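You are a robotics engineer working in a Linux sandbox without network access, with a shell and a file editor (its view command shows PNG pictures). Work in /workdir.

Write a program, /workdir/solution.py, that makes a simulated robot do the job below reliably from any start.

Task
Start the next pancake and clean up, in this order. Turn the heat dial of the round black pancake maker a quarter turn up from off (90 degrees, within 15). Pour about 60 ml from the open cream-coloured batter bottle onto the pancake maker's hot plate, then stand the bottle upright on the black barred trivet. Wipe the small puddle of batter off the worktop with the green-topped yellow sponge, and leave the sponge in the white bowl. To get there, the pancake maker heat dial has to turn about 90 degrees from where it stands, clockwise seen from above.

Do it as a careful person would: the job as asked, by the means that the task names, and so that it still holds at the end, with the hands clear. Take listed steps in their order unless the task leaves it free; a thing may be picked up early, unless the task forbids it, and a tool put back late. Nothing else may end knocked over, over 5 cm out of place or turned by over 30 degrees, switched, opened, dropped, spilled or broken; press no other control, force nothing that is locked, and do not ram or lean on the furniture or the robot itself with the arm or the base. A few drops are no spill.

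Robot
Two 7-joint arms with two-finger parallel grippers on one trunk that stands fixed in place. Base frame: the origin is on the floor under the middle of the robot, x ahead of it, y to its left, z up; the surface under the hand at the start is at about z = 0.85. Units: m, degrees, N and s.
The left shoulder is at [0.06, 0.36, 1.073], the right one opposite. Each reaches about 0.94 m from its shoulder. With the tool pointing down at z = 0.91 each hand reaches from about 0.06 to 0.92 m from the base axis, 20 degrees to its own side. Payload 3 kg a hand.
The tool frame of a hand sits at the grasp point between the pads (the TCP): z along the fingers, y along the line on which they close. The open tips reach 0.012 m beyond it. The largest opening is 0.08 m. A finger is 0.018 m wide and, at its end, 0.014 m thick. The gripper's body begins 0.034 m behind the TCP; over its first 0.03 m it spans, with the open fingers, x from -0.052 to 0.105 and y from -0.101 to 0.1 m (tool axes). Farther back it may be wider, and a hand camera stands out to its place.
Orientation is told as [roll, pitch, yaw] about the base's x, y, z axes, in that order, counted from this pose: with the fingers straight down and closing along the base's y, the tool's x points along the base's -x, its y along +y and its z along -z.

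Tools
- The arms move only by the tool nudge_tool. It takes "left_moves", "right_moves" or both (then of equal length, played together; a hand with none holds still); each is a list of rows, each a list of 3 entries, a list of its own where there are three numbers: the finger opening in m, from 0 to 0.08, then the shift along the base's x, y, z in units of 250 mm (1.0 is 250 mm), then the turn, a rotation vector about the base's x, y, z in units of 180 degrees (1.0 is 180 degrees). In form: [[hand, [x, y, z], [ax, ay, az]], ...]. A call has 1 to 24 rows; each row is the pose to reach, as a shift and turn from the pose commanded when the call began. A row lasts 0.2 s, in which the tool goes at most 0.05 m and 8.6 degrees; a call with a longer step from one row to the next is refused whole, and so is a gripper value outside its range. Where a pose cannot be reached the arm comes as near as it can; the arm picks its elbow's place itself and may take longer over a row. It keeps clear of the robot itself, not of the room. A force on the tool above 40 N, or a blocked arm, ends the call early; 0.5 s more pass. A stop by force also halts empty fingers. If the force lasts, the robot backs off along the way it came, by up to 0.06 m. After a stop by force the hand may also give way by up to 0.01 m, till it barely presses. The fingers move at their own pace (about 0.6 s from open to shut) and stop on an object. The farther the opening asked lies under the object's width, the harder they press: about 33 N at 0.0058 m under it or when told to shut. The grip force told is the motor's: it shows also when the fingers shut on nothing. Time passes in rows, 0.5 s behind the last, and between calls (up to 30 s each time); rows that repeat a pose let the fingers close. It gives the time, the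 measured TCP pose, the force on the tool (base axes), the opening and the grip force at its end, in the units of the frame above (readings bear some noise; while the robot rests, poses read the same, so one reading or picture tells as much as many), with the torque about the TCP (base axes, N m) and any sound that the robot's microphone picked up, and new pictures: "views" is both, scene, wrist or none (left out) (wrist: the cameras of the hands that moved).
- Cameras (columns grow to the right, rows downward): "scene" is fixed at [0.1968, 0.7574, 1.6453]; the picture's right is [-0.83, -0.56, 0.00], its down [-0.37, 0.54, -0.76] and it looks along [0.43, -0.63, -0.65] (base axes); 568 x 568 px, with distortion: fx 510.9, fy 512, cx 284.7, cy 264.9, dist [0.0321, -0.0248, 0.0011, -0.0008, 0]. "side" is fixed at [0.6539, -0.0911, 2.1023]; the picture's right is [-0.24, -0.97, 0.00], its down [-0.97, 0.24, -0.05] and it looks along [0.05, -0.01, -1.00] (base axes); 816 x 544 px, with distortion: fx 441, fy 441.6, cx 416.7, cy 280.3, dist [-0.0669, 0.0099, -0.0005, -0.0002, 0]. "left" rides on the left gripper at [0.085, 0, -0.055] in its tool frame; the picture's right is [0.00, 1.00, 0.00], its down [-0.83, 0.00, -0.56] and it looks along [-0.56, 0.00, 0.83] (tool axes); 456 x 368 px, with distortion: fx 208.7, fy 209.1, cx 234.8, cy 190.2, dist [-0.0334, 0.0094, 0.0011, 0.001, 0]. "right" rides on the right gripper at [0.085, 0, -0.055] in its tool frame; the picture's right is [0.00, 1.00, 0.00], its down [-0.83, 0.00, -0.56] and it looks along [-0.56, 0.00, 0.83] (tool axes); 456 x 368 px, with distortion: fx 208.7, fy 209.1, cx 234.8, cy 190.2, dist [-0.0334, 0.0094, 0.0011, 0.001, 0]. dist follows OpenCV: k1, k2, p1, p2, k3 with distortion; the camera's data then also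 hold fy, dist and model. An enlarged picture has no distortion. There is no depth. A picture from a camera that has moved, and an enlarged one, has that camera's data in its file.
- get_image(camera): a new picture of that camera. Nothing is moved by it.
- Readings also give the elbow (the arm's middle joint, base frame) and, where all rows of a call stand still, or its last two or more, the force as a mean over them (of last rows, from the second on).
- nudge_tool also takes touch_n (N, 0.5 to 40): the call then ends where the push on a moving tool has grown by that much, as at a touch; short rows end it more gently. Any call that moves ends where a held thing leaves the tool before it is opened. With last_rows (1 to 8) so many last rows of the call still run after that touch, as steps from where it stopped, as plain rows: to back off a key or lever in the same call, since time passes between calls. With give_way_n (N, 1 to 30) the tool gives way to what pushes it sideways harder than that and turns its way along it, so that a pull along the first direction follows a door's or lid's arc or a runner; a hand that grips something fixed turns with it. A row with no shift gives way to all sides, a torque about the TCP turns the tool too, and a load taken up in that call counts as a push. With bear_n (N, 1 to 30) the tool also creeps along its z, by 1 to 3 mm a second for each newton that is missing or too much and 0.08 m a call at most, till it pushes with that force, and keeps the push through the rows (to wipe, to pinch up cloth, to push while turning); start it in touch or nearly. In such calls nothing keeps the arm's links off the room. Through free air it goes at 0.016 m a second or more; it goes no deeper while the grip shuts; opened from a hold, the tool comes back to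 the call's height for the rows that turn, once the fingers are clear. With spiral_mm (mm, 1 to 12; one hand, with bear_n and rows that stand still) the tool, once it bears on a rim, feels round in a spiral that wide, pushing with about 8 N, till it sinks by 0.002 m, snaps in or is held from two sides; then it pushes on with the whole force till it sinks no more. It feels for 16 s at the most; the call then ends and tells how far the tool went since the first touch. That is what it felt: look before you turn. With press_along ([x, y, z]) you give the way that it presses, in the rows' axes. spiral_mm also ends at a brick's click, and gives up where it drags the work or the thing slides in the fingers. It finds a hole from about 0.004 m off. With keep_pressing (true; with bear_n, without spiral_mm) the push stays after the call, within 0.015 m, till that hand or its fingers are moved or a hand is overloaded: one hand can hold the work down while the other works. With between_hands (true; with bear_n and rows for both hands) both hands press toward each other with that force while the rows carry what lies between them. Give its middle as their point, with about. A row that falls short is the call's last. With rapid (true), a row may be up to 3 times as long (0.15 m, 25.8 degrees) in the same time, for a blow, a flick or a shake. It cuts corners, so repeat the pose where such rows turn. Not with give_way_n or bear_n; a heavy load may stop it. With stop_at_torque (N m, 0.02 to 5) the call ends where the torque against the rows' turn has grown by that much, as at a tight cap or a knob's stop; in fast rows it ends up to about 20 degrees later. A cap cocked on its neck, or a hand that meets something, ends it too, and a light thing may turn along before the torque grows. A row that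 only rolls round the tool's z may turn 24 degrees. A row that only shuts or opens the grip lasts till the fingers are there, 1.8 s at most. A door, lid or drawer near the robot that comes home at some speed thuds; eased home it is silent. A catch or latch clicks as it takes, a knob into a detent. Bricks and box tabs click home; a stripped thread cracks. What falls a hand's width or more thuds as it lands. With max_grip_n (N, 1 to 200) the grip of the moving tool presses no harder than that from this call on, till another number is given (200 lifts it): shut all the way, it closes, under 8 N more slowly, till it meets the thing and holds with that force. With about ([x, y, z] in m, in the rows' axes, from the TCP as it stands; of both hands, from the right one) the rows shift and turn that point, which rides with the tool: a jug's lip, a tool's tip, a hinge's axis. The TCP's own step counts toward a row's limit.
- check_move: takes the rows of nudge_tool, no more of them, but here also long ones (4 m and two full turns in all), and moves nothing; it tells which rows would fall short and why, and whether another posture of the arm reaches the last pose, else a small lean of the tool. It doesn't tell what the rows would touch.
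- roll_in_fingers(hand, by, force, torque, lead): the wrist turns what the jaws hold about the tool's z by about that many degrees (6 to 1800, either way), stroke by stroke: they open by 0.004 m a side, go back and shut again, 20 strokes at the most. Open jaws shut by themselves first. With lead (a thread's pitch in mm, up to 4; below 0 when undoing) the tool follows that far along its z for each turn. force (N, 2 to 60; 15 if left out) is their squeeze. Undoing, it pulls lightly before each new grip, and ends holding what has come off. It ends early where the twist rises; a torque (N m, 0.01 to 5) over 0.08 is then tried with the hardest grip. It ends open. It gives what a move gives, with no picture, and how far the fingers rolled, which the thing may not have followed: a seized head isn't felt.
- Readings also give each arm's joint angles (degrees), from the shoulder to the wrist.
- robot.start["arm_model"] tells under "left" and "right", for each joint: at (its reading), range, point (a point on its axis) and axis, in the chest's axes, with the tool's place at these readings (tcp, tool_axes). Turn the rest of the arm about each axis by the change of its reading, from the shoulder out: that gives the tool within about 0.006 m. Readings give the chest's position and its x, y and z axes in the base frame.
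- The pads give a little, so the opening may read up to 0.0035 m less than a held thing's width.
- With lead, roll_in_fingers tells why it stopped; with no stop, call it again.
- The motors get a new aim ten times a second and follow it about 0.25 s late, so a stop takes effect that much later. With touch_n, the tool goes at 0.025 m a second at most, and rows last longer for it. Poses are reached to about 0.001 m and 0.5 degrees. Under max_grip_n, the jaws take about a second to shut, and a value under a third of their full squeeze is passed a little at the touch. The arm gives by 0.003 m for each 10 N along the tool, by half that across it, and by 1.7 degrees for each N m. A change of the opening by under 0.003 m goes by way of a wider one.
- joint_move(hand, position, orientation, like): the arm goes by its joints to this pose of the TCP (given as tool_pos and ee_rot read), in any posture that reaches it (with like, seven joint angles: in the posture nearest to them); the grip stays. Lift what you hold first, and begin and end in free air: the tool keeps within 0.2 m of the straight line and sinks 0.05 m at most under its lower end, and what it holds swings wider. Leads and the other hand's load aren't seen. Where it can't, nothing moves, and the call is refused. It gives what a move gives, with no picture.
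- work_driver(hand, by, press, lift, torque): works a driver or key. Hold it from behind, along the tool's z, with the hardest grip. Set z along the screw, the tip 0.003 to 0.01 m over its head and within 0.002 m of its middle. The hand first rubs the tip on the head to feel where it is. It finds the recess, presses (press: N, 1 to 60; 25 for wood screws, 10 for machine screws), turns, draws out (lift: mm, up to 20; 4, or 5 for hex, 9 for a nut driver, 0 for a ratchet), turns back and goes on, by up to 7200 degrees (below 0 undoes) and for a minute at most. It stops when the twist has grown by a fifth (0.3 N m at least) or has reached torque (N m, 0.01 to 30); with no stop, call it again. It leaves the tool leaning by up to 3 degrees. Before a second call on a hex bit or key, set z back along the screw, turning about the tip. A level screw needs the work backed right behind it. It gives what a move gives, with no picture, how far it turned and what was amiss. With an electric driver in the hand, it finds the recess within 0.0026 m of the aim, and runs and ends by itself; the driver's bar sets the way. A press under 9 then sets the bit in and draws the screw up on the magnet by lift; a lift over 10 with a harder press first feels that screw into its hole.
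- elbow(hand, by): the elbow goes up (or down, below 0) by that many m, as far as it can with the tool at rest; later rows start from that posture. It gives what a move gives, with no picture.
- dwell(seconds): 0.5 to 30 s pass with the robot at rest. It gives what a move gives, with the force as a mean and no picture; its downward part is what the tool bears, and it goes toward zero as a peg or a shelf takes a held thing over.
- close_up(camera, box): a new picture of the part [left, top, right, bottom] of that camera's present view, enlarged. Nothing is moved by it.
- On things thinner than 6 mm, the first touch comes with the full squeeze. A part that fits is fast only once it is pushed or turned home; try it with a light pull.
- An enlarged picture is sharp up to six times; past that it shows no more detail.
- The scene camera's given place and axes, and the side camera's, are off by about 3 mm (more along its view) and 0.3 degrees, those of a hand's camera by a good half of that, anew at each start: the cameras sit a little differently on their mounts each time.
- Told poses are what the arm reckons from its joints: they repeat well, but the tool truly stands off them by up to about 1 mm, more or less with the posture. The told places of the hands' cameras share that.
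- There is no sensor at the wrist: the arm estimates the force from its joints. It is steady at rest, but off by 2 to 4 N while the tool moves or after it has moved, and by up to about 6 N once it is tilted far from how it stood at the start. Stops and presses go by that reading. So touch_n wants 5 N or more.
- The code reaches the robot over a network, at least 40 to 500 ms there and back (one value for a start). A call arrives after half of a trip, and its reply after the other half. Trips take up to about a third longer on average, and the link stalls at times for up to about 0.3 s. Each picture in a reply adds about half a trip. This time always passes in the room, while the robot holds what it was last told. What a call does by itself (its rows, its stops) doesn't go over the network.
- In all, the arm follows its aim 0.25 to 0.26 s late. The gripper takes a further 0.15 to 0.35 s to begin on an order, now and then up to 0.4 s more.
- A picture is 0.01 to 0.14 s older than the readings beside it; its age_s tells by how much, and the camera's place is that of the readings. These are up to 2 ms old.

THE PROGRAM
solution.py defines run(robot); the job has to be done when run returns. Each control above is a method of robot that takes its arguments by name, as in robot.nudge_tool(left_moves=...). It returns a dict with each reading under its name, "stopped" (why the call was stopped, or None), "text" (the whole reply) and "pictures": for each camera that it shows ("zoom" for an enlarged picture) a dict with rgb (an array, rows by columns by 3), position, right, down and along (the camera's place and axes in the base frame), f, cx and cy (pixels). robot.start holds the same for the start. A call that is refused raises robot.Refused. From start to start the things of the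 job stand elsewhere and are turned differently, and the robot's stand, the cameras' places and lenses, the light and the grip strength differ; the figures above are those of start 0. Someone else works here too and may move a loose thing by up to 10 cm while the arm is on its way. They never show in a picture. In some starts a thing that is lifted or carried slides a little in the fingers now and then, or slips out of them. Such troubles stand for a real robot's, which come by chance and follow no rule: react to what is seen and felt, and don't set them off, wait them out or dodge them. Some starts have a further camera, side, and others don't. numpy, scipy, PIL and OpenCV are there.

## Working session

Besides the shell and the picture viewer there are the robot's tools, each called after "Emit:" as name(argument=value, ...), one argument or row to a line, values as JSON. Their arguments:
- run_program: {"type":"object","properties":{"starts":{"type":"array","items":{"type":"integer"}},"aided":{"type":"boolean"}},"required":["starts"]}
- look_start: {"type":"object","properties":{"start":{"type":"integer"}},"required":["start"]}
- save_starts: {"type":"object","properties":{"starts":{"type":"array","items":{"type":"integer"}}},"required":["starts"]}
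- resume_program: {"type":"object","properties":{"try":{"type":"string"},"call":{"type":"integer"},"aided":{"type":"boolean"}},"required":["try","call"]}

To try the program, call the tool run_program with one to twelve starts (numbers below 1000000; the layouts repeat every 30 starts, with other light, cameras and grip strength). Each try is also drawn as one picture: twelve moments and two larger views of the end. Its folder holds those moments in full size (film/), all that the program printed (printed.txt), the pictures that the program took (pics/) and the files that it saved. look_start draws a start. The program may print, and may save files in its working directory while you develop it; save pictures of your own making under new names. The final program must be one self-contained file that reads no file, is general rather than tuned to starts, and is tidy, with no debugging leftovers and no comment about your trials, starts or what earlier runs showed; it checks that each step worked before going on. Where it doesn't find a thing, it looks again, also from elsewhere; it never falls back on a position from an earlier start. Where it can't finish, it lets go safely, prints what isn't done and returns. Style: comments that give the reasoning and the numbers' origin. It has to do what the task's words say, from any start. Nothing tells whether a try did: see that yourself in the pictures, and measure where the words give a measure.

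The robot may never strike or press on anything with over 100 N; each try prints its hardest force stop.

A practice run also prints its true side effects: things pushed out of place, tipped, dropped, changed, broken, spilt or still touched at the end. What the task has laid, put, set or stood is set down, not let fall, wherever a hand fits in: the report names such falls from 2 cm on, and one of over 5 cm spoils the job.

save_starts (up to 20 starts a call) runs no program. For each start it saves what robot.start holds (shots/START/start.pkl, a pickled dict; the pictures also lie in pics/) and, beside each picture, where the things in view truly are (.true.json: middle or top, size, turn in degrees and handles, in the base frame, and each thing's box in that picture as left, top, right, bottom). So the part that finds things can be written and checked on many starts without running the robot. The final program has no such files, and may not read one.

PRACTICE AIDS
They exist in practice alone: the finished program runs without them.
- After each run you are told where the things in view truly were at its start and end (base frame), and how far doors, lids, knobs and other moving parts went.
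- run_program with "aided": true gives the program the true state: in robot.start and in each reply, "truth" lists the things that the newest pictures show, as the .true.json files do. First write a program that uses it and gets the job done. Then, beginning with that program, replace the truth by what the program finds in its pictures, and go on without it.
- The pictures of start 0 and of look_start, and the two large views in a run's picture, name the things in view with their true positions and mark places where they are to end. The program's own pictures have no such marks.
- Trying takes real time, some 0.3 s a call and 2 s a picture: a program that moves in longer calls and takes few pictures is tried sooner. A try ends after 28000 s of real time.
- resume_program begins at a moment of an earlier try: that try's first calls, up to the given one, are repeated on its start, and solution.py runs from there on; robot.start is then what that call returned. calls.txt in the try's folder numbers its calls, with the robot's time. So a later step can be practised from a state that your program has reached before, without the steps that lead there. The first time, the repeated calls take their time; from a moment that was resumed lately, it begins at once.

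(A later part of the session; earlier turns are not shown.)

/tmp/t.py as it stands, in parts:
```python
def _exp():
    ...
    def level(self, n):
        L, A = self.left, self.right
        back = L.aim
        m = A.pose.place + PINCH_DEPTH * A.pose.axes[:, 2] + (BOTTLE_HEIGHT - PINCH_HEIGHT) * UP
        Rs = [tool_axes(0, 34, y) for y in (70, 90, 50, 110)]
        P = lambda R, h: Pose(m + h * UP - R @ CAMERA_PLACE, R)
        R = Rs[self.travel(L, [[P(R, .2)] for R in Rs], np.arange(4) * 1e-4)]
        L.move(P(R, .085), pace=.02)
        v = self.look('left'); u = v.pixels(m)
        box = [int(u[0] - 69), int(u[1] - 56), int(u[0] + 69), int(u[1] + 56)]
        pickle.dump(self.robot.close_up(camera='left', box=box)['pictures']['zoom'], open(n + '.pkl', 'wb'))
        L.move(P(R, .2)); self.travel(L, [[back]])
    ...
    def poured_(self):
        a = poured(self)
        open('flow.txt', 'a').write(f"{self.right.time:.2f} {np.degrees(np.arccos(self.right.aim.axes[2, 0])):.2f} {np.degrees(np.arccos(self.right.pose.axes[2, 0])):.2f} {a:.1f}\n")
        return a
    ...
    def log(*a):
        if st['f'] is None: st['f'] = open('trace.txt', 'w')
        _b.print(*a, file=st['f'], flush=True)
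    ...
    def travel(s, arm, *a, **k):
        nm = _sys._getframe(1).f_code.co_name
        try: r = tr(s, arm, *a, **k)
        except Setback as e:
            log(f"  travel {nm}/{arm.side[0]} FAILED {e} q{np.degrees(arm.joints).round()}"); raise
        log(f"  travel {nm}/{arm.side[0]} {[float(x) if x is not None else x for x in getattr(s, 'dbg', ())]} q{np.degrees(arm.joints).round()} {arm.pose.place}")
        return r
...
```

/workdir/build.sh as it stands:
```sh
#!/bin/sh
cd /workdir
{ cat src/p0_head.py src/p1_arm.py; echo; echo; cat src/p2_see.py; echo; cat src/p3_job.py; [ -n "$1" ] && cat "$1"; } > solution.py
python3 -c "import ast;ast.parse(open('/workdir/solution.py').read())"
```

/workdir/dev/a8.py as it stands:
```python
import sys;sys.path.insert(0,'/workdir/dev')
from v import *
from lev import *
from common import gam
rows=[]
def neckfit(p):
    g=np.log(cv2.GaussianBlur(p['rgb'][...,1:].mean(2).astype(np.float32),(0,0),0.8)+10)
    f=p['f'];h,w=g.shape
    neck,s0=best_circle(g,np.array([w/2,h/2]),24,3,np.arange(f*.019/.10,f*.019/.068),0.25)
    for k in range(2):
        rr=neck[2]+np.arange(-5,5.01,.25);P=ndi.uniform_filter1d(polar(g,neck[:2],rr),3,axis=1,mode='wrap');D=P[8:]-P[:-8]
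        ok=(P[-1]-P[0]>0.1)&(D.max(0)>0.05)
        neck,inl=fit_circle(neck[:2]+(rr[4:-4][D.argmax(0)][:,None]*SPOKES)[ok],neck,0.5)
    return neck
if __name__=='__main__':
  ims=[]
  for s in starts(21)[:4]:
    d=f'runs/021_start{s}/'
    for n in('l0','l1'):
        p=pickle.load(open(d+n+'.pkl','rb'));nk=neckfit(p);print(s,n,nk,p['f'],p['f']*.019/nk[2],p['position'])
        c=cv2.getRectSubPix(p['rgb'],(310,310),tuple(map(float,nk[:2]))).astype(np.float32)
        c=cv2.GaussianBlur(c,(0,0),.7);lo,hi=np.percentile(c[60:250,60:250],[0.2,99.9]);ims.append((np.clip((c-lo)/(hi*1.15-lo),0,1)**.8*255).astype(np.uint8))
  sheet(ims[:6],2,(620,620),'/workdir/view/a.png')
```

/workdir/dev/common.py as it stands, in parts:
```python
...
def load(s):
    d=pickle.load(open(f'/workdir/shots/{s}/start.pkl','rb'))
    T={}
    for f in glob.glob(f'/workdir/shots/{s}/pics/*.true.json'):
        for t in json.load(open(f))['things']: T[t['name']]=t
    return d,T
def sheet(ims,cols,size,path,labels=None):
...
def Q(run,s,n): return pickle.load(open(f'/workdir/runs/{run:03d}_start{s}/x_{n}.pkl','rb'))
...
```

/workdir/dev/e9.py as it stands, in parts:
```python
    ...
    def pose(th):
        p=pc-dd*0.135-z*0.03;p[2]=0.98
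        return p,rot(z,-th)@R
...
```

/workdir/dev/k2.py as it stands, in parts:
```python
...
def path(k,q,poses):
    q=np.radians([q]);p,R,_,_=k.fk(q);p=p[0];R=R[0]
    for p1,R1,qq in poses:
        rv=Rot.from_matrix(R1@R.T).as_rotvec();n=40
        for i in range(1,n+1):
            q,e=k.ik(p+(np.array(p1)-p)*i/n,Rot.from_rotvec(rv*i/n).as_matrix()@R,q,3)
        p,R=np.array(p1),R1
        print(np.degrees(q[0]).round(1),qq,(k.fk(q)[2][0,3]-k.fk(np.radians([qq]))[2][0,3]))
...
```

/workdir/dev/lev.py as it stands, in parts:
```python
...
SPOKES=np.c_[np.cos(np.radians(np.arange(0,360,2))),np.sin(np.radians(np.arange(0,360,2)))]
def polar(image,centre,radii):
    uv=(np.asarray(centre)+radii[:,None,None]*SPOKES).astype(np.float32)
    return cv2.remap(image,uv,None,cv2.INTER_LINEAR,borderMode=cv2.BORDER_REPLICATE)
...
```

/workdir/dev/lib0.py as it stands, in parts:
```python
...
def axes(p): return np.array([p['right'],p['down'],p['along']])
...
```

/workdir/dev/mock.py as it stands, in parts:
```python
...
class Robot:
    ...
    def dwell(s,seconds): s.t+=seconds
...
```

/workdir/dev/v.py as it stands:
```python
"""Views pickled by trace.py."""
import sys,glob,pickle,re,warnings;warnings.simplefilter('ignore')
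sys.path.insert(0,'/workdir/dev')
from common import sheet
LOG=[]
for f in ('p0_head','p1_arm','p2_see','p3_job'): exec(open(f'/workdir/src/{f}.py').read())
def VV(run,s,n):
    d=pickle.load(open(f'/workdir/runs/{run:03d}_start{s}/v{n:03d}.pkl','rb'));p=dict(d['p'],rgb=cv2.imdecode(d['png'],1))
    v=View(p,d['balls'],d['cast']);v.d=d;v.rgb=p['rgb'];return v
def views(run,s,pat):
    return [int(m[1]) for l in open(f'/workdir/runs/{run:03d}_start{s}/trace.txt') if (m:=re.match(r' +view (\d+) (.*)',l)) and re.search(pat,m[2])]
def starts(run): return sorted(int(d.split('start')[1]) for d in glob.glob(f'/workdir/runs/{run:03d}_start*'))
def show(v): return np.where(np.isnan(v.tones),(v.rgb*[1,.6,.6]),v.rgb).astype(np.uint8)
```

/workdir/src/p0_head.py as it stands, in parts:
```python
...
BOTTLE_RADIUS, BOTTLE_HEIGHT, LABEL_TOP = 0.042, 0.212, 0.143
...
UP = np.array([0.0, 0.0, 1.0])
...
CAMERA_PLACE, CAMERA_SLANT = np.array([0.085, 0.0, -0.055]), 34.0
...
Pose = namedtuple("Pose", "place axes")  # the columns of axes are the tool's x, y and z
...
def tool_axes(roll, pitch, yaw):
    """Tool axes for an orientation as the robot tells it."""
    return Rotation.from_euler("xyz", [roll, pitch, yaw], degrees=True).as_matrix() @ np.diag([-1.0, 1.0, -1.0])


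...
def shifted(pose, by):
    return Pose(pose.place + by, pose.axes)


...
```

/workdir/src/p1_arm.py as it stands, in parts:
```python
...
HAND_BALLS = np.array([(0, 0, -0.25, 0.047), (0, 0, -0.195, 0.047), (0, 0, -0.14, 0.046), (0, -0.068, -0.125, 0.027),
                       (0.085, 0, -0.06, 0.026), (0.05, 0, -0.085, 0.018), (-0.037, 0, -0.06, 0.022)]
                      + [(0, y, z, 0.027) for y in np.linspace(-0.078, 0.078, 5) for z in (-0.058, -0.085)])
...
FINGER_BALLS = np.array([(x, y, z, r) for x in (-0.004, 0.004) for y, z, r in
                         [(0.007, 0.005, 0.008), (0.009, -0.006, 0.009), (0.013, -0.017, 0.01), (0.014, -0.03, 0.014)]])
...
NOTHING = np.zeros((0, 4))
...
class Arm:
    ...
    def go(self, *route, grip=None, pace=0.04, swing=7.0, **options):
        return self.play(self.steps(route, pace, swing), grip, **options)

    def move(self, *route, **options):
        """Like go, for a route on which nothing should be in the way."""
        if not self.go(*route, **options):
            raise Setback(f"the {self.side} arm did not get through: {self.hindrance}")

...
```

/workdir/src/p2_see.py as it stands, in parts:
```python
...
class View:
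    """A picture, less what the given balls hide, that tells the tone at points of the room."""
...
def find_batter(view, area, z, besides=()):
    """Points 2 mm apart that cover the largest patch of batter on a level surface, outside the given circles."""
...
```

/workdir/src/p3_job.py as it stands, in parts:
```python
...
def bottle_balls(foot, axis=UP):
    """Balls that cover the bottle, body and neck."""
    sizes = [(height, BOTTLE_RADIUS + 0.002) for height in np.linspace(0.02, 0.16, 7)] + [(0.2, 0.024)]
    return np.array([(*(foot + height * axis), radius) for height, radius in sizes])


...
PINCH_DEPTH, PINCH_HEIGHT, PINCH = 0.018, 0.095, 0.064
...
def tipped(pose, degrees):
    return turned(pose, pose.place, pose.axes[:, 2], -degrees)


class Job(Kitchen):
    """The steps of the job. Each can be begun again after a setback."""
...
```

```bash
cd /workdir && ls runs/011_start30 runs/012_start30 runs/010_start0 | tr '\n' ' ' | cut -c1-1500; echo; cat > /tmp/b.py <<'EOF'
import sys;sys.path.insert(0,'/workdir/dev')
from a8 import *
from common import Q
ims=[]
for run,s,ns in((12,30,('l0','l2')),(12,60,('l0','l2')),(12,90,('l0','l2'))):
    for n in ns:
        p=Q(run,s,n+'_zoom');c=cv2.GaussianBlur(p['rgb'].astype(np.float32),(0,0),.7);h,w=c.shape[:2]
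        lo,hi=np.percentile(c[h//2-90:h//2+90,w//2-90:w//2+90],[0.2,99.9]);ims.append((np.clip((c-lo)/(hi*1.3-lo),0,1)**.8*255).astype(np.uint8));print(c.shape,p['f'])
sheet(ims,2,(600,484),'/workdir/view/a.png')
EOF
python3 /tmp/b.py
```

```text
runs/010_start0: calls.txt film film.png pics printed.txt solution.py x_l0_zoom.pkl x_l1_88.5_left.pkl x_l1_88_left.pkl x_l1_zoom.pkl x_l1e_left.pkl x_l2_89.5_left.pkl x_l2_90.5_left.pkl x_l2_90_left.pkl x_l2_zoom.pkl x_l2e_left.pkl  runs/011_start30: calls.txt film film.png pics printed.txt solution.py x_held_right.pkl x_l0_zoom.pkl x_l1_zoom.pkl x_l1e_left.pkl x_l2_zoom.pkl x_l2e_left.pkl x_p_85.5_left.pkl x_p_86.0_left.pkl x_p_86.5_left.pkl x_p_87.0_left.pkl x_p_87.5_left.pkl x_p_88.0_left.pkl x_p_88.5_left.pkl x_p_89.0_left.pkl x_p_89.5_left.pkl x_p_90.0_left.pkl x_p_90.5_left.pkl x_p_91.0_left.pkl x_p_91.5_left.pkl x_p_92.0_left.pkl x_p_92.5_left.pkl x_pre_right.pkl  runs/012_start30: calls.txt film film.png pics printed.txt solution.py x_held_right.pkl x_l0_zoom.pkl x_l1_zoom.pkl x_l1e_left.pkl x_l2_zoom.pkl x_pre_right.pkl 

(373, 456, 3) 638.6
(373, 456, 3) 634.1
(373, 456, 3) 634.1
(373, 456, 3) 634.1
(373, 456, 3) 634.1
(373, 456, 3) 634.1
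```

View /workdir/view/a.png

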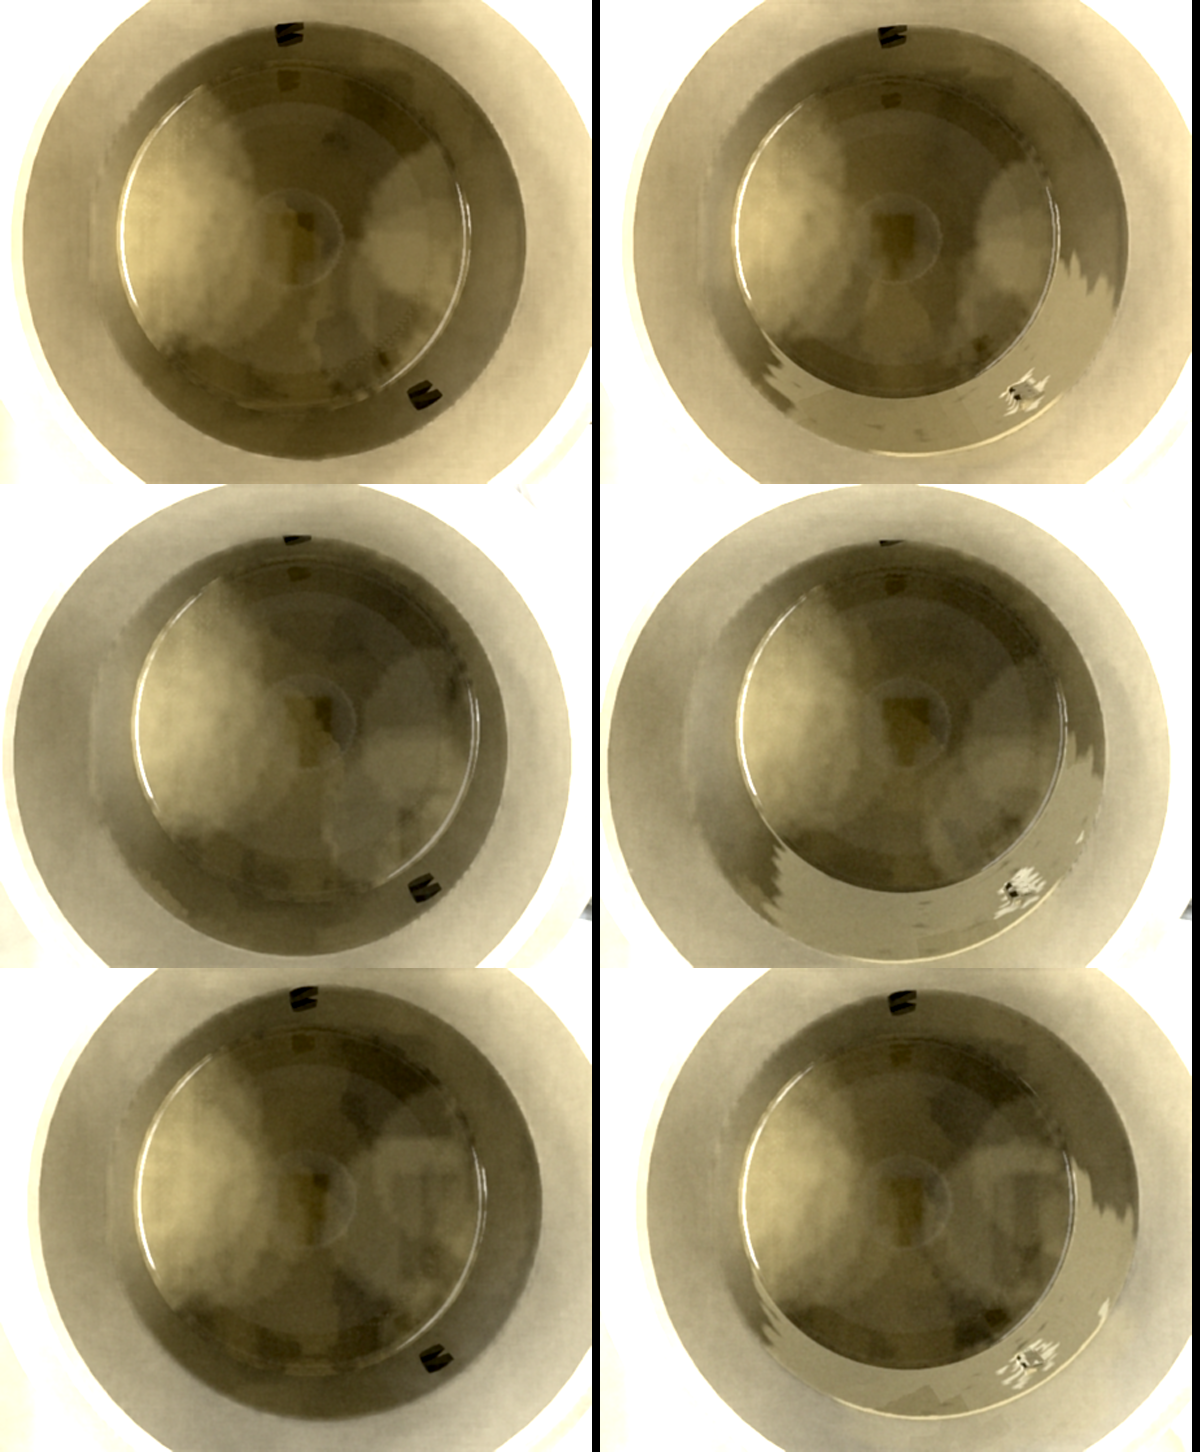

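```bash
cd /workdir && cat > dev/a10.py <<'EOF'
import sys;sys.path.insert(0,'/workdir/dev')
from v import *
from lev import polar,fit_circle,SPOKES
from common import Q
def ridge(p,s1,s2):
    g=np.log(p['rgb'].astype(np.float32).mean(2)+10)
    return cv2.GaussianBlur(g,(0,0),s1)-cv2.GaussianBlur(g,(0,0),s2)
def hough(R,c,span,radii,lo,hi,two=False):
    for step,sp in((1,span),(.2,1.2)):
        out=[]
        for du in np.arange(-sp,sp+.01,step):
            for dv in np.arange(-sp,sp+.01,step):
                P=np.clip(polar(R,c+[du,dv],radii),lo,hi)
                s=np.sqrt(P[:,SPOKES[:,0]>0].mean(1)*P[:,SPOKES[:,0]<0].mean(1)) if two else P.mean(1)
                i=s.argmax();out.append((s[i],c[0]+du,c[1]+dv,radii[i]))
        best=max(out);c=np.array(best[1:3]);radii=best[3]+np.arange(-1.5,1.5,.03)
    return np.array(best)
def both(p,dn):
    f=p['f'];c=np.array(p['rgb'].shape[1::-1])/2
    g=hough(np.maximum(ridge(p,.7,2.5)-.03,0),c,24,np.arange(f*.0405/(dn+.165),f*.0405/(dn+.13),.5),0,.3,True)
    m=hough(ridge(p,.8,2.5),g[1:3],14,np.arange(f*.0195/(dn+.33),f*.0195/(dn+.26),.25),-.01,.05)
    return (f*.0195/m[3]-dn)/2,f*.0405/g[3]-dn
def rep(s,o,pool):
    o=np.array(o);print(s,'mirror',o[:,0].round(4),((o[1:,0]-o[0,0])*5281).round(),'glint',o[:,1].round(4),((o[1:,1]-o[0,1])*5281).round(),'pool',round(pool,1))
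RUN=int(sys.argv[1])
if RUN==12:
  for s in (30,60,90):
    v=View(Q(12,s,'l1e_left'),NOTHING)
    pc=np.array([.5,.03,.85])
    rep(s,[both(Q(12,s,n+'_zoom'),.056) for n in('l0','l1','l2')],len(find_batter(v,(pc,.13),.853))*.004*3.6)
else:
  for s in starts(RUN):
    d=f'/workdir/runs/{RUN:03d}_start{s}/'
    try: rep(s,[both(pickle.load(open(d+n+'.pkl','rb')),float(sys.argv[2])) for n in('l0','l1')],np.loadtxt(d+'flow.txt')[-1,3])
    except FileNotFoundError: pass
EOF
python3 dev/a10.py 12; python3 dev/a10.py 21 .087
sed -i 's/P(R, .085)/P(R, .056)/; s/np.arccos(self.right.aim.axes\[2, 0\])/np.arccos(min(1, self.right.aim.axes[2, 0]))/; s/np.arccos(self.right.pose.axes\[2, 0\])/np.arccos(min(1, self.right.pose.axes[2, 0]))/; s/u\[0\] - 69/u[0] - 60/; s/u\[0\] + 69/u[0] + 60/; s/u\[1\] - 56/u[1] - 49/; s/u\[1\] + 56/u[1] + 49/' dev/x2.py
cat dev/x2.py dev/trace.py > /tmp/t.py; ./build.sh /tmp/t.py; python3 - <<'EOF'
import sys;sys.path.insert(0,'/workdir/dev')
from v import *
R=tool_axes(0,34,70);p=-R@CAMERA_PLACE+[0,0,.056]
B=np.vstack([HAND_BALLS*[1,-1,1,1],FINGER_BALLS+[0,.04,0,0],(FINGER_BALLS+[0,.04,0,0])*[1,-1,1,1]]);c=p+B[:,:3]@R.T
bb=bottle_balls(np.array([0,0,-.212]))
print(p,(np.linalg.norm(c[:,None]-bb[:,:3],axis=-1)-B[:,3:]-bb[:,3]).min())
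EOF
```

```text
30 mirror [0.1377 0.1519 0.1525] [75. 78.] glint [0.1392 0.1489 0.15  ] [51. 57.] pool 104.2
60 mirror [0.1399 0.1504 0.1496] [55. 51.] glint [0.142  0.146  0.1477] [21. 30.] pool 74.1
90 mirror [0.1386 0.1465 0.1468] [42. 43.] glint [0.1389 0.1433 0.1437] [23. 25.] pool 53.3
21 mirror [0.141  0.1521] [58.] glint [0.145  0.1492] [22.] pool 61.9
22 mirror [0.1393 0.1512] [62.] glint [0.1374 0.1476] [54.] pool 68.3
23 mirror [0.1432 0.1522] [48.] glint [0.1421 0.1499] [41.] pool 59.0
24 mirror [0.14   0.1489] [47.] glint [0.1401 0.1453] [28.] pool 65.1
27 mirror [0.1403 0.1515] [59.] glint [0.1522 0.1528] [3.] pool 61.4
28 mirror [0.1417 0.1522] [56.] glint [0.1399 0.147 ] [38.] pool 64.7
31 mirror [0.1419 0.1518] [53.] glint [0.1479 0.1537] [31.] pool 65.6
32 mirror [0.1392 0.1484] [49.] glint [0.1383 0.1449] [35.] pool 61.6
[ 0.0135825   0.03731762 -0.03712846] 0.007211772651749507
```

```bash
cd /workdir && cat > dev/x2.py <<'EOF'


def _exp():
    import pickle
    tip, poured = Job.tip, Job.poured
    def level(self, n):
        L, A = self.left, self.right
        back = L.aim
        m = A.pose.place + PINCH_DEPTH * A.pose.axes[:, 2] + (BOTTLE_HEIGHT - PINCH_HEIGHT) * UP
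        Rs = [tool_axes(0, 34, y) for y in (70, 90, 50, 110)]
        P = lambda R, h: Pose(m + h * UP - R @ CAMERA_PLACE, R)
        R = Rs[self.travel(L, [[P(R, .2)] for R in Rs], np.arange(4) * 1e-4)]
        pics = []
        for h, dy in ((.056, 0), (.056, .005), (.056, -.005)):
            L.move(shifted(P(R, h), dy * R[:, 1]), pace=.02)
            pics.append(self.robot.close_up(camera='left', box=[168, 135, 288, 233])['pictures']['zoom'])
        pickle.dump(pics, open(n + '.pkl', 'wb'))
        L.move(P(R, .2)); self.travel(L, [[back]])
    def tip_(self, upright):
        for t in (75, -75):
            self.right.go(tipped(upright, t), swing=5); self.robot.dwell(seconds=1); self.right.go(upright, swing=5)
        level(self, 'l0')
        tip(self, upright)
        self.robot.dwell(seconds=2); self.poured()
        level(self, 'l1')
    def poured_(self):
        a = poured(self)
        open('flow.txt', 'a').write(f"{self.right.time:.2f} {np.degrees(np.arccos(min(1, self.right.aim.axes[2, 0]))):.2f} {np.degrees(np.arccos(min(1, self.right.pose.axes[2, 0]))):.2f} {a:.1f}\n")
        return a
    Job.tip, Job.poured = tip_, poured_
_exp()
EOF
cat dev/x2.py dev/trace.py > /tmp/t.py; ./build.sh /tmp/t.py
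```

```text
(no output)
```

Emit:
run_program(
  starts=[33,34,35,37,38,39,40,44],
)

```text
start 33: the program ran to its end; ended at 287 s after 175 calls; force stops 0; side effects: none; picture: runs/022_start33/film.png
truly, at the start (base frame, m): pancake maker heat dial middle [0.556, 0.392, 0.894], turned to 0.0 degrees (shut 0.0, open 180.0); batter bottle middle [0.448, 0.054, 0.956], turned 75.0 degrees; pancake maker middle [0.709, 0.345, 0.883], turned 163.0 degrees; trivet middle [0.504, -0.346, 0.859], turned -128.0 degrees; sponge middle [0.64, -0.15, 0.866]; cereal bowl middle [0.905, -0.316, 0.884], turned 140.0 degrees
truly, at the end (base frame, m): pancake maker heat dial middle [0.556, 0.392, 0.894], turned to 89.1 degrees (shut 0.0, open 180.0); batter bottle middle [0.5, -0.346, 0.974], turned 46.0 degrees; pancake maker middle [0.709, 0.345, 0.883], turned 163.0 degrees; trivet middle [0.504, -0.346, 0.859], turned -128.0 degrees; sponge middle [0.908, -0.321, 0.891]; cereal bowl middle [0.905, -0.316, 0.884], turned 140.0 degrees; pancake middle [0.806, -0.05, 0.86]; dinner plate middle [0.805, -0.05, 0.861], turned -180.0 degrees
truly, parts that move: pancake maker heat dial turns from 0 (shut) to 180 (open) degrees: 0 at the start, 0 to 89.1 on the way, 89.1 at the end; top tool unit drawer slides from 0 (shut) to 475 (open) mm: 0 at the start, 0 to 0 on the way, 0 at the end
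The heat dial stands at 89 degrees.
About 63 ml of batter are on the hot plate.
The bottle stands on the trivet.
The puddle is wiped up.
The sponge lies in the bowl.
The job is done.

start 34: the program ran to its end; ended at 413 s after 219 calls; force stops 0; side effects: none; picture: runs/022_start34/film.png
truly, at the start (base frame, m): pancake maker heat dial middle [0.556, 0.342, 0.894], turned to 0.0 degrees (shut 0.0, open 180.0); batter bottle middle [0.486, -0.002, 0.956], turned 2.0 degrees; pancake maker middle [0.709, 0.295, 0.883], turned 163.0 degrees; trivet middle [0.5, -0.361, 0.859], turned 82.0 degrees; sponge middle [0.64, -0.2, 0.866]; cereal bowl middle [0.882, -0.414, 0.884], turned -82.0 degrees
truly, at the end (base frame, m): pancake maker heat dial middle [0.555, 0.342, 0.894], turned to 89.3 degrees (shut 0.0, open 180.0); batter bottle middle [0.5, -0.364, 0.974], turned 18.0 degrees; pancake maker middle [0.708, 0.295, 0.883], turned 163.0 degrees; trivet middle [0.5, -0.361, 0.859], turned 82.0 degrees; sponge middle [0.887, -0.415, 0.891]; cereal bowl middle [0.882, -0.414, 0.884], turned -82.0 degrees; pancake middle [0.806, -0.1, 0.86]; dinner plate middle [0.805, -0.1, 0.861], turned -180.0 degrees; grey turner middle [0.945, -0.65, 0.879], turned 180.0 degrees
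truly, parts that move: pancake maker heat dial turns from 0 (shut) to 180 (open) degrees: 0 at the start, 0 to 89.3 on the way, 89.3 at the end
The heat dial stands at 88 degrees.
About 74 ml of batter are on the hot plate.
Setback: the bottle has slid toward the finger tips.
The bottle stands on the trivet.
The puddle is wiped up.
The sponge lies in the bowl.
The job is done.

start 35: the program ran to its end; ended at 523 s after 312 calls; force stops 0; side effects: none; picture: runs/022_start35/film.png
truly, at the start (base frame, m): pancake maker heat dial middle [0.556, 0.342, 0.894], turned to 0.0 degrees (shut 0.0, open 180.0); batter bottle middle [0.477, -0.008, 0.956], turned 9.0 degrees; pancake maker middle [0.709, 0.295, 0.883], turned 163.0 degrees; trivet middle [0.486, -0.385, 0.859], turned -27.0 degrees; sponge middle [0.64, -0.2, 0.866]; cereal bowl middle [0.898, -0.426, 0.884], turned 149.0 degrees
truly, at the end (base frame, m): pancake maker heat dial middle [0.556, 0.342, 0.894], turned to 89.2 degrees (shut 0.0, open 180.0); batter bottle middle [0.486, -0.387, 0.974], turned 42.0 degrees; pancake maker middle [0.709, 0.295, 0.883], turned 163.0 degrees; trivet middle [0.486, -0.385, 0.859], turned -26.0 degrees; sponge middle [0.904, -0.431, 0.892]; cereal bowl middle [0.898, -0.426, 0.884], turned 149.0 degrees; grey turner middle [0.945, -0.65, 0.879], turned 180.0 degrees; pancake middle [0.806, -0.1, 0.86]; dinner plate middle [0.805, -0.1, 0.861], turned -180.0 degrees
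truly, parts that move: pancake maker heat dial turns from 0 (shut) to 180 (open) degrees: 0 at the start, 0 to 89.3 on the way, 89.2 at the end; top tool unit drawer slides from 0 (shut) to 475 (open) mm: 0 at the start, 0 to 0 on the way, 0 at the end; second tool unit drawer slides from 0 (shut) to 475 (open) mm: 0 at the start, 0 to 0 on the way, 0 at the end
The heat dial stands at 88 degrees.
Setback: the bottle has slid toward the finger tips.
About 57 ml of batter are on the hot plate.
Setback: the bottle has slid toward the finger tips.
Setback: the right arm did not get through: stopped in row 6 (right hand): the held thing left the tool; the commanded pose is now the measured one.
The bottle stands on the trivet.
The puddle is wiped up.
The sponge lies in the bowl.
The job is done.

start 37: the program ran to its end; ended at 494 s after 249 calls; force stops 0; side effects: none; picture: runs/022_start37/film.png
truly, at the start (base frame, m): pancake maker heat dial middle [0.556, 0.342, 0.894], turned to 0.0 degrees (shut 0.0, open 180.0); batter bottle middle [0.441, 0.002, 0.956], turned -36.0 degrees; pancake maker middle [0.709, 0.295, 0.883], turned 163.0 degrees; trivet middle [0.513, -0.412, 0.859], turned -131.0 degrees; sponge middle [0.497, -0.219, 0.866]; cereal bowl middle [0.896, -0.342, 0.884], turned 100.0 degrees
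truly, at the end (base frame, m): pancake maker heat dial middle [0.556, 0.342, 0.894], turned to 88.7 degrees (shut 0.0, open 180.0); batter bottle middle [0.514, -0.416, 0.974], turned -15.0 degrees; pancake maker middle [0.709, 0.295, 0.883], turned 163.0 degrees; trivet middle [0.513, -0.412, 0.859], turned -131.0 degrees; sponge middle [0.903, -0.348, 0.894]; cereal bowl middle [0.896, -0.342, 0.884], turned 100.0 degrees; pancake middle [0.806, -0.1, 0.86]; dinner plate middle [0.805, -0.1, 0.861], turned 180.0 degrees
truly, parts that move: pancake maker heat dial turns from 0 (shut) to 180 (open) degrees: 0 at the start, 0 to 89.2 on the way, 88.7 at the end
The heat dial stands at 87 degrees.
Setback: the right arm did not get through: stopped in row 6 (right hand): the held thing left the tool; the commanded pose is now the measured one.
About 69 ml of batter are on the hot plate.
Setback: the bottle has slid toward the finger tips.
The bottle stands on the trivet.
The puddle is wiped up.
The sponge lies in the bowl.
The job is done.

start 38: the program ran to its end; ended at 258 s after 127 calls; force stops 0; side effects: batter is still touched; sponge was laid on the spill, not wiped over it; picture: runs/022_start38/film.png
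truly, at the start (base frame, m): pancake maker heat dial middle [0.606, 0.292, 0.894], turned to 0.0 degrees (shut 0.0, open 180.0); batter bottle middle [0.482, -0.083, 0.956], turned -86.0 degrees; pancake maker middle [0.759, 0.245, 0.883], turned 163.0 degrees; trivet middle [0.56, -0.35, 0.859], turned -180.0 degrees; sponge middle [0.69, -0.25, 0.866]; cereal bowl middle [0.83, -0.503, 0.884], turned 167.0 degrees
truly, at the end (base frame, m): pancake maker heat dial middle [0.606, 0.292, 0.894], turned to 88.9 degrees (shut 0.0, open 180.0); batter bottle middle [0.78, 0.104, 1.056], turned 0.0 degrees; pancake maker middle [0.759, 0.245, 0.883], turned 163.0 degrees; trivet middle [0.56, -0.35, 0.859], turned -180.0 degrees; sponge middle [0.69, -0.25, 0.866]; cereal bowl middle [0.83, -0.503, 0.884], turned 167.0 degrees; pancake middle [0.856, -0.15, 0.86]; dinner plate middle [0.855, -0.15, 0.861], turned -180.0 degrees; bottle cap middle [1.03, 0.03, 0.859], turned -180.0 degrees
truly, parts that move: pancake maker heat dial turns from 0 (shut) to 180 (open) degrees: 0 at the start, 0 to 88.9 on the way, 88.9 at the end
The heat dial stands at 88 degrees.
Setback: the left arm has no clear way.
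Setback: the left arm has no clear way.

start 39: the program ran to its end; ended at 306 s after 170 calls; force stops 0; side effects: none; picture: runs/022_start39/film.png
truly, at the start (base frame, m): pancake maker heat dial middle [0.556, 0.341, 0.894], turned to 0.0 degrees (shut 0.0, open 180.0); batter bottle middle [0.472, 0.009, 0.956], turned 134.0 degrees; pancake maker middle [0.709, 0.295, 0.883], turned 163.0 degrees; trivet middle [0.507, -0.45, 0.859], turned 105.0 degrees; sponge middle [0.504, -0.238, 0.866]; cereal bowl middle [0.908, -0.429, 0.884], turned 82.0 degrees
truly, at the end (base frame, m): pancake maker heat dial middle [0.556, 0.341, 0.894], turned to 88.7 degrees (shut 0.0, open 180.0); batter bottle middle [0.503, -0.456, 0.974], turned 106.0 degrees; pancake maker middle [0.709, 0.295, 0.883], turned 163.0 degrees; trivet middle [0.507, -0.45, 0.859], turned 105.0 degrees; sponge middle [0.915, -0.432, 0.892]; cereal bowl middle [0.908, -0.429, 0.884], turned 82.0 degrees; grey turner middle [0.945, -0.65, 0.879], turned 180.0 degrees; pancake middle [0.806, -0.1, 0.86]; dinner plate middle [0.805, -0.1, 0.861], turned 180.0 degrees
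truly, parts that move: pancake maker heat dial turns from 0 (shut) to 180 (open) degrees: 0 at the start, 0 to 88.7 on the way, 88.7 at the end
The heat dial stands at 88 degrees.
About 63 ml of batter are on the hot plate.
The bottle stands on the trivet.
The puddle is wiped up.
The sponge lies in the bowl.
The job is done.

start 40: the program ran to its end; ended at 353 s after 182 calls; force stops 0; side effects: none; picture: runs/022_start40/film.png
truly, at the start (base frame, m): pancake maker heat dial middle [0.506, 0.391, 0.894], turned to 0.0 degrees (shut 0.0, open 180.0); batter bottle middle [0.392, -0.016, 0.956], turned -119.0 degrees; pancake maker middle [0.659, 0.345, 0.883], turned 163.0 degrees; trivet middle [0.453, -0.403, 0.859], turned 110.0 degrees; sponge middle [0.59, -0.15, 0.866]; cereal bowl middle [0.826, -0.338, 0.884], turned 11.0 degrees; pancake middle [0.756, -0.05, 0.86]; dinner plate middle [0.755, -0.05, 0.861], turned 180.0 degrees
truly, at the end (base frame, m): pancake maker heat dial middle [0.506, 0.391, 0.894], turned to 90.2 degrees (shut 0.0, open 180.0); batter bottle middle [0.454, -0.405, 0.974], turned -151.0 degrees; pancake maker middle [0.659, 0.345, 0.883], turned 163.0 degrees; trivet middle [0.453, -0.403, 0.859], turned 110.0 degrees; sponge middle [0.828, -0.34, 0.891]; cereal bowl middle [0.826, -0.338, 0.884], turned 11.0 degrees; pancake middle [0.756, -0.05, 0.86]; dinner plate middle [0.755, -0.05, 0.861], turned 180.0 degrees; grey turner middle [0.895, -0.6, 0.879], turned 180.0 degrees
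truly, parts that move: pancake maker heat dial turns from 0 (shut) to 180 (open) degrees: 0 at the start, 0 to 90.2 on the way, 90.2 at the end
The heat dial stands at 90 degrees.
About 76 ml of batter are on the hot plate.
The bottle stands on the trivet.
The puddle is wiped up.
The sponge lies in the bowl.
Not done: pouring the right amount.

start 44: the program ran to its end; ended at 270 s after 174 calls; force stops 0; side effects: none; picture: runs/022_start44/film.png
truly, at the start (base frame, m): pancake maker heat dial middle [0.556, 0.342, 0.894], turned to 0.0 degrees (shut 0.0, open 180.0); batter bottle middle [0.488, -0.013, 0.956], turned 97.0 degrees; pancake maker middle [0.709, 0.295, 0.883], turned 163.0 degrees; trivet middle [0.518, -0.374, 0.859], turned 80.0 degrees; sponge middle [0.64, -0.2, 0.866]; cereal bowl middle [0.851, -0.39, 0.884], turned -23.0 degrees
truly, at the end (base frame, m): pancake maker heat dial middle [0.556, 0.342, 0.894], turned to 90.1 degrees (shut 0.0, open 180.0); batter bottle middle [0.517, -0.373, 0.974], turned 77.0 degrees; pancake maker middle [0.709, 0.295, 0.883], turned 163.0 degrees; trivet middle [0.518, -0.374, 0.859], turned 80.0 degrees; sponge middle [0.854, -0.392, 0.891]; cereal bowl middle [0.851, -0.39, 0.884], turned -23.0 degrees; pancake middle [0.806, -0.1, 0.86]; dinner plate middle [0.805, -0.1, 0.861], turned -180.0 degrees
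truly, parts that move: pancake maker heat dial turns from 0 (shut) to 180 (open) degrees: 0 at the start, 0 to 90.1 on the way, 90.1 at the end; second tool unit drawer slides from 0 (shut) to 475 (open) mm: 0 at the start, 0 to 0 on the way, 0 at the end
The heat dial stands at 90 degrees.
About 66 ml of batter are on the hot plate.
The bottle stands on the trivet.
The puddle is wiped up.
The sponge lies in the bowl.
The job is done.
```

```bash
cd /workdir; for s in 33 34 35 37 39 40 44; do echo -n "$s: "; awk 'NR==2{t=$1} NR>1{printf "%.1f %.1f %.0f | ",$1-t,$2,$4}' runs/022_start$s/flow.txt; echo; done; echo; grep -n -B12 -A14 -m1 "FAILED" runs/022_start38/trace.txt | cut -c1-200; for s in 35 37; do echo == $s; grep -B16 -A10 -m1 "left the tool" runs/022_start$s/trace.txt | cut -c1-230; done
```

```text
33: 0.0 90.5 8 | 1.1 90.5 23 | 2.2 90.5 36 | 3.3 90.5 46 | 8.8 0.0 62 | 8.8 0.0 63 | 
34: 0.0 90.5 11 | 1.7 90.5 32 | 8.5 0.0 74 | 8.5 0.0 74 | 
35: 0.0 90.5 9 | 1.3 90.5 26 | 2.6 90.5 38 | 4.0 90.5 46 | 9.7 0.0 55 | 9.7 0.0 57 | 
37: 0.0 90.5 16 | 1.9 90.5 40 | 8.0 0.0 68 | 8.0 0.0 69 | 
39: 0.0 90.5 10 | 1.5 90.5 32 | 7.6 0.0 60 | 7.6 0.0 63 | 
40: 0.0 90.5 13 | 1.7 90.5 38 | 7.8 0.0 75 | 7.8 0.0 76 | 
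44: 0.0 90.5 8 | 1.1 90.5 24 | 2.1 90.5 36 | 3.1 90.5 45 | 8.5 0.0 65 | 8.5 0.0 66 | 

105-      t122.4 r [0.7618 0.1034 1.0447] F[ 3.9 -3.9 -4.1] o0.0797  
106-  travel pour/r [None, 0.93, 0.0, 0.01, 5.0, 5.0] q[  21.   44.   26.   83. -135.   58.  -50.] [0.7618 0.1034 1.0447]
107-   view 20 right check_pinch pour
108-    bottle_sag -0.01 []
109-   view 21 left pour attempt
110-    locate pancake maker 0.35 [0.7781 0.2367 0.912 ] [0.806]
111-   view 22 left poured poured_
112-    batter 0.0 cm2 
113-      t128.7 r [0.7615 0.1041 1.0455] F[ 4.6 -3.8 -2.8] o0.0797  
114-      t134.7 r [0.7613 0.1038 1.0447] F[ 3.9 -3.8 -3.3] o0.0797  
115-      t138.8 r [0.7608 0.1037 1.0445] F[ 4.8 -2.8 -4.9] o0.0797  
116-      t144.7 r [0.7614 0.1033 1.0453] F[ 5.4 -3.9 -3.5] o0.0797  
117:  travel level/l FAILED the left arm has no clear way q[ -7.  18.  23.  68.  -8. 100. -16.]
118->> Setback: the left arm has no clear way.
119-      t147.1 l [0.6698 0.2589 1.2588] F[ 0.8 -1.3 -0.6] o0.0800  
120-      t151.2 l [0.45   0.6002 1.2495] F[-0.5 -0.9 -0.4] o0.0800  
121-  travel park/l [None, 0.93, 0.0, 0.037, 1.0, 1.0] q[-32. -18.   0. 112.   0.  86. -32.] [0.45   0.6002 1.2495]
122-      t152.3 l [0.4503 0.5999 1.2499] F[-0.3 -1.  -0.3] o0.0800  
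123-      t157.7 r [ 0.4634 -0.0823  1.0453] F[ 4.7 -3.  -4.9] o0.0797  
124-  travel carry_bottle_over/r [None, 0.93, 12.0, 0.016, 13.0, 25.0] q[  20.  -11.   31.  156. -123.   65.  -24.] [ 0.4634 -0.0823  1.0453]
125-      t161.9 r [ 0.464  -0.0822  0.965 ] F[ 5.1 -2.3 -3.6] o0.0797  
126-      t164.7 r [ 0.4641 -0.0821  0.9454] F[ 4.  -3.5 -2.9] o0.0794 stopped in row 9 (right hand): the force on the tool changed by as much as was asked; the commanded pose now lies on the row's li
127-      t166.5 r [ 0.4641 -0.082   0.9455] F[ 3.9 -2.8  1. ] o0.0800  
128-      t168.7 r [ 0.4535 -0.0817  0.925 ] F[ 5.  -2.6  1.1] o0.0800  
129-      t170.7 r [ 0.4039 -0.0822  0.9255] F[ 5.1 -2.3 -0.6] o0.0800  
130-      t173.2 r [ 0.4035 -0.0819  1.2004] F[ 4.7 -4.5  0.3] o0.0800  
131-      t179.6 r [ 0.5771 -0.346   1.2442] F[-0.3  0.  -0.7] o0.0800  
== 35
    fit_bottle (array([ 0.4818, -0.0048,  0.85  ]), np.float64(0.8305479511295216)) [0.831]
      t325.8 r [0.3708 0.0357 0.9447] F[ 0.7 -1.8 -1.8] o0.0801  
   view 41 right take_bottle stand_bottle
    fit_bottle (array([ 0.4798, -0.0038,  0.85  ]), np.float64(0.8278890475679412)) [0.828]
      t327.7 r [0.4207 0.0178 0.9449] F[ 1.1 -2.1 -1.9] o0.0801  
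   view 42 right take_bottle stand_bottle
    fit_bottle (array([ 0.4798, -0.0048,  0.85  ]), np.float64(0.8135267522010916)) [0.814]
      t329.5 r [0.4441 0.008  0.9449] F[ 0.  -1.2 -1.5] o0.0801  
      t331.6 r [ 0.4677 -0.0003  0.9451] F[ 0.1 -0.9 -1.9] o0.0801  
      t333.6 r [ 0.4675 -0.0004  0.9452] F[ 0.4 -1.4 -1.7] o0.0791  
      t334.7 r [ 0.4675 -0.0004  0.9451] F[ 0.4 -1.5 -1.9] o0.0801  
      t335.6 r [0.4534 0.0049 0.9449] F[ 0.8 -2.1 -3.2] o0.0801  
      t336.7 r [0.4512 0.0089 0.9454] F[ 0.5 -2.1 -2.5] o0.0801  
      t338.6 r [ 0.4719 -0.0011  0.9449] F[-0.7 -1.3 -1.6] o0.0801  
      t340.1 r [ 0.4719 -0.0011  0.9449] F[ 0.7 -1.8 -2.1] o0.0794  
      t341.4 r [ 0.4722 -0.0012  0.9548] F[ 1.8 -1.4 -6.7] o0.0794  
      t344.1 r [ 0.4722 -0.0007  1.0451] F[ 0.1  0.4 -2.2] o0.0640 stopped in row 6 (right hand): the held thing left the tool; the commanded pose is now the measured one ['stopped in row 6 (right hand): the held thing left the to
>> Setback: the right arm did not get through: stopped in row 6 (right hand): the held thing left the tool; the commanded pose is now the measured one.
      t345.4 r [ 0.4722 -0.0007  1.0451] F[ 0.   0.5 -2.2] o0.0801  
      t346.5 l [0.4499 0.6001 1.25  ] F[ 1.6  1.1 -0.9] o0.0801  
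      t348.2 l [0.4499 0.6001 1.25  ] F[ 1.3  1.5 -0.8] o0.0801  
  travel park/l [None, 0.93, 0.0, 0.048, 1.0, 1.0] q[ 10. -22. -33. 111. -12.  88. -21.] [0.4499 0.6001 1.25  ]
      t349.2 l [0.4499 0.6001 1.25  ] F[ 1.9  1.1 -0.3] o0.0801  
      t355.1 r [ 0.5792 -0.3171  1.2421] F[ 0.7 -0.1 -2.6] o0.0801  
      t356.8 r [ 0.5999 -0.3804  1.2503] F[ 0.8  0.4 -0.9] o0.0801  
  travel park/r [None, 1.2, 0.0, 0.034, 1.0, 1.0] q[ 6. -3. -7. 96. -0. 87. -2.] [ 0.5999 -0.3804  1.2503]
      t357.9 r [ 0.5998 -0.3802  1.2502] F[ 0.9  0.4 -1.1] o0.0801  
== 37
    fit_bottle (array([0.4435, 0.004 , 0.85  ]), np.float64(0.8113726184690723)) [0.811]
      t98.2 r [0.3329 0.0446 0.9448] F[ 0.5 -1.5 -2.9] o0.0800  
   view 16 right take_bottle pour
    fit_bottle (array([0.444 , 0.0035, 0.85  ]), np.float64(0.8450829808982674)) [0.845]
      t100.7 r [0.3849 0.0246 0.945 ] F[ 0.8 -1.3 -0.6] o0.0800  
   view 17 right take_bottle pour
    fit_bottle (array([0.4465, 0.0025, 0.85  ]), np.float64(0.8031847176462173)) [0.803]
      t102.8 r [0.4116 0.0151 0.9449] F[ 0.1 -2.9 -1.1] o0.0800  
      t105.2 r [0.4347 0.0066 0.9452] F[ 0.2 -0.1  0. ] o0.0800  
      t107.6 r [0.4344 0.0069 0.9453] F[ 1.5 -1.7 -1.4] o0.0770  
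      t109.0 r [0.4344 0.0069 0.9453] F[ 1.5 -1.6 -1.5] o0.0800  
      t110.2 r [0.4204 0.0112 0.9453] F[ 1.1 -2.1 -1.1] o0.0800  
      t111.5 r [0.4205 0.0154 0.9447] F[ 0.8 -2.7 -0.6] o0.0800  
      t113.6 r [0.4407 0.0059 0.945 ] F[-0.5 -0.4 -1.2] o0.0800  
      t115.3 r [0.4412 0.0057 0.945 ] F[ 1.4 -2.3 -1.9] o0.0793  
      t116.9 r [0.4414 0.0056 0.9551] F[-0.1 -1.1 -6.3] o0.0793  
      t120.0 r [0.441  0.0056 1.0452] F[ 1.  -1.3 -2.1] o0.0687 stopped in row 6 (right hand): the held thing left the tool; the commanded pose is now the measured one ['stopped in row 6 (right hand): the held thing left the tool;
>> Setback: the right arm did not get through: stopped in row 6 (right hand): the held thing left the tool; the commanded pose is now the measured one.
      t121.8 r [0.441  0.0056 1.0452] F[ 1.2 -1.7 -2.1] o0.0796  
      t123.1 l [0.4504 0.5997 1.2499] F[-2.3 -0.2 -2.2] o0.0800  
      t125.3 l [0.4504 0.5998 1.2499] F[-1.2 -0.1 -1.9] o0.0800  
  travel park/l [None, 0.93, 0.0, 0.047, 1.0, 1.0] q[ 11. -23. -34. 111. -12.  88. -20.] [0.4504 0.5998 1.2499]
      t126.6 l [0.4504 0.5998 1.2499] F[-1.1 -0.3 -2. ] o0.0800  
      t133.0 r [ 0.5734 -0.3153  1.2423] F[0.1 0.9 0.3] o0.0796  
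      t135.0 r [ 0.5999 -0.3806  1.2504] F[ 0.9 -0.3 -0.3] o0.0796  
  travel park/r [None, 1.2, 0.0, 0.034, 1.0, 1.0] q[ 2. -3. -4. 96. -0. 87. -2.] [ 0.5999 -0.3806  1.2504]
      t136.3 r [ 0.5999 -0.3804  1.2503] F[ 0.6 -0.8 -0.2] o0.0796  
```

```bash
cd /workdir && cat > /tmp/b.py <<'EOF'
import sys;sys.path.insert(0,'/workdir/dev')
from a8 import *
ims=[]
for s in (33,39,44):
    for n in ('l0','l1'):
        p=pickle.load(open(f'runs/022_start{s}/{n}.pkl','rb'))[0];c=cv2.GaussianBlur(p['rgb'].astype(np.float32),(0,0),.7);h,w=c.shape[:2]
        lo,hi=np.percentile(c[h//2-90:h//2+90,w//2-90:w//2+90],[0.2,99.9]);ims.append((np.clip((c-lo)/(hi*1.3-lo),0,1)**.8*255).astype(np.uint8));print(c.shape,p['f'])
sheet(ims,2,(500,410),'/workdir/view/a.png')
EOF
python3 /tmp/b.py
```

```text
(373, 456, 3) 788.0
(373, 456, 3) 788.0
(373, 456, 3) 788.0
(373, 456, 3) 788.0
(373, 456, 3) 788.0
(373, 456, 3) 788.0
```

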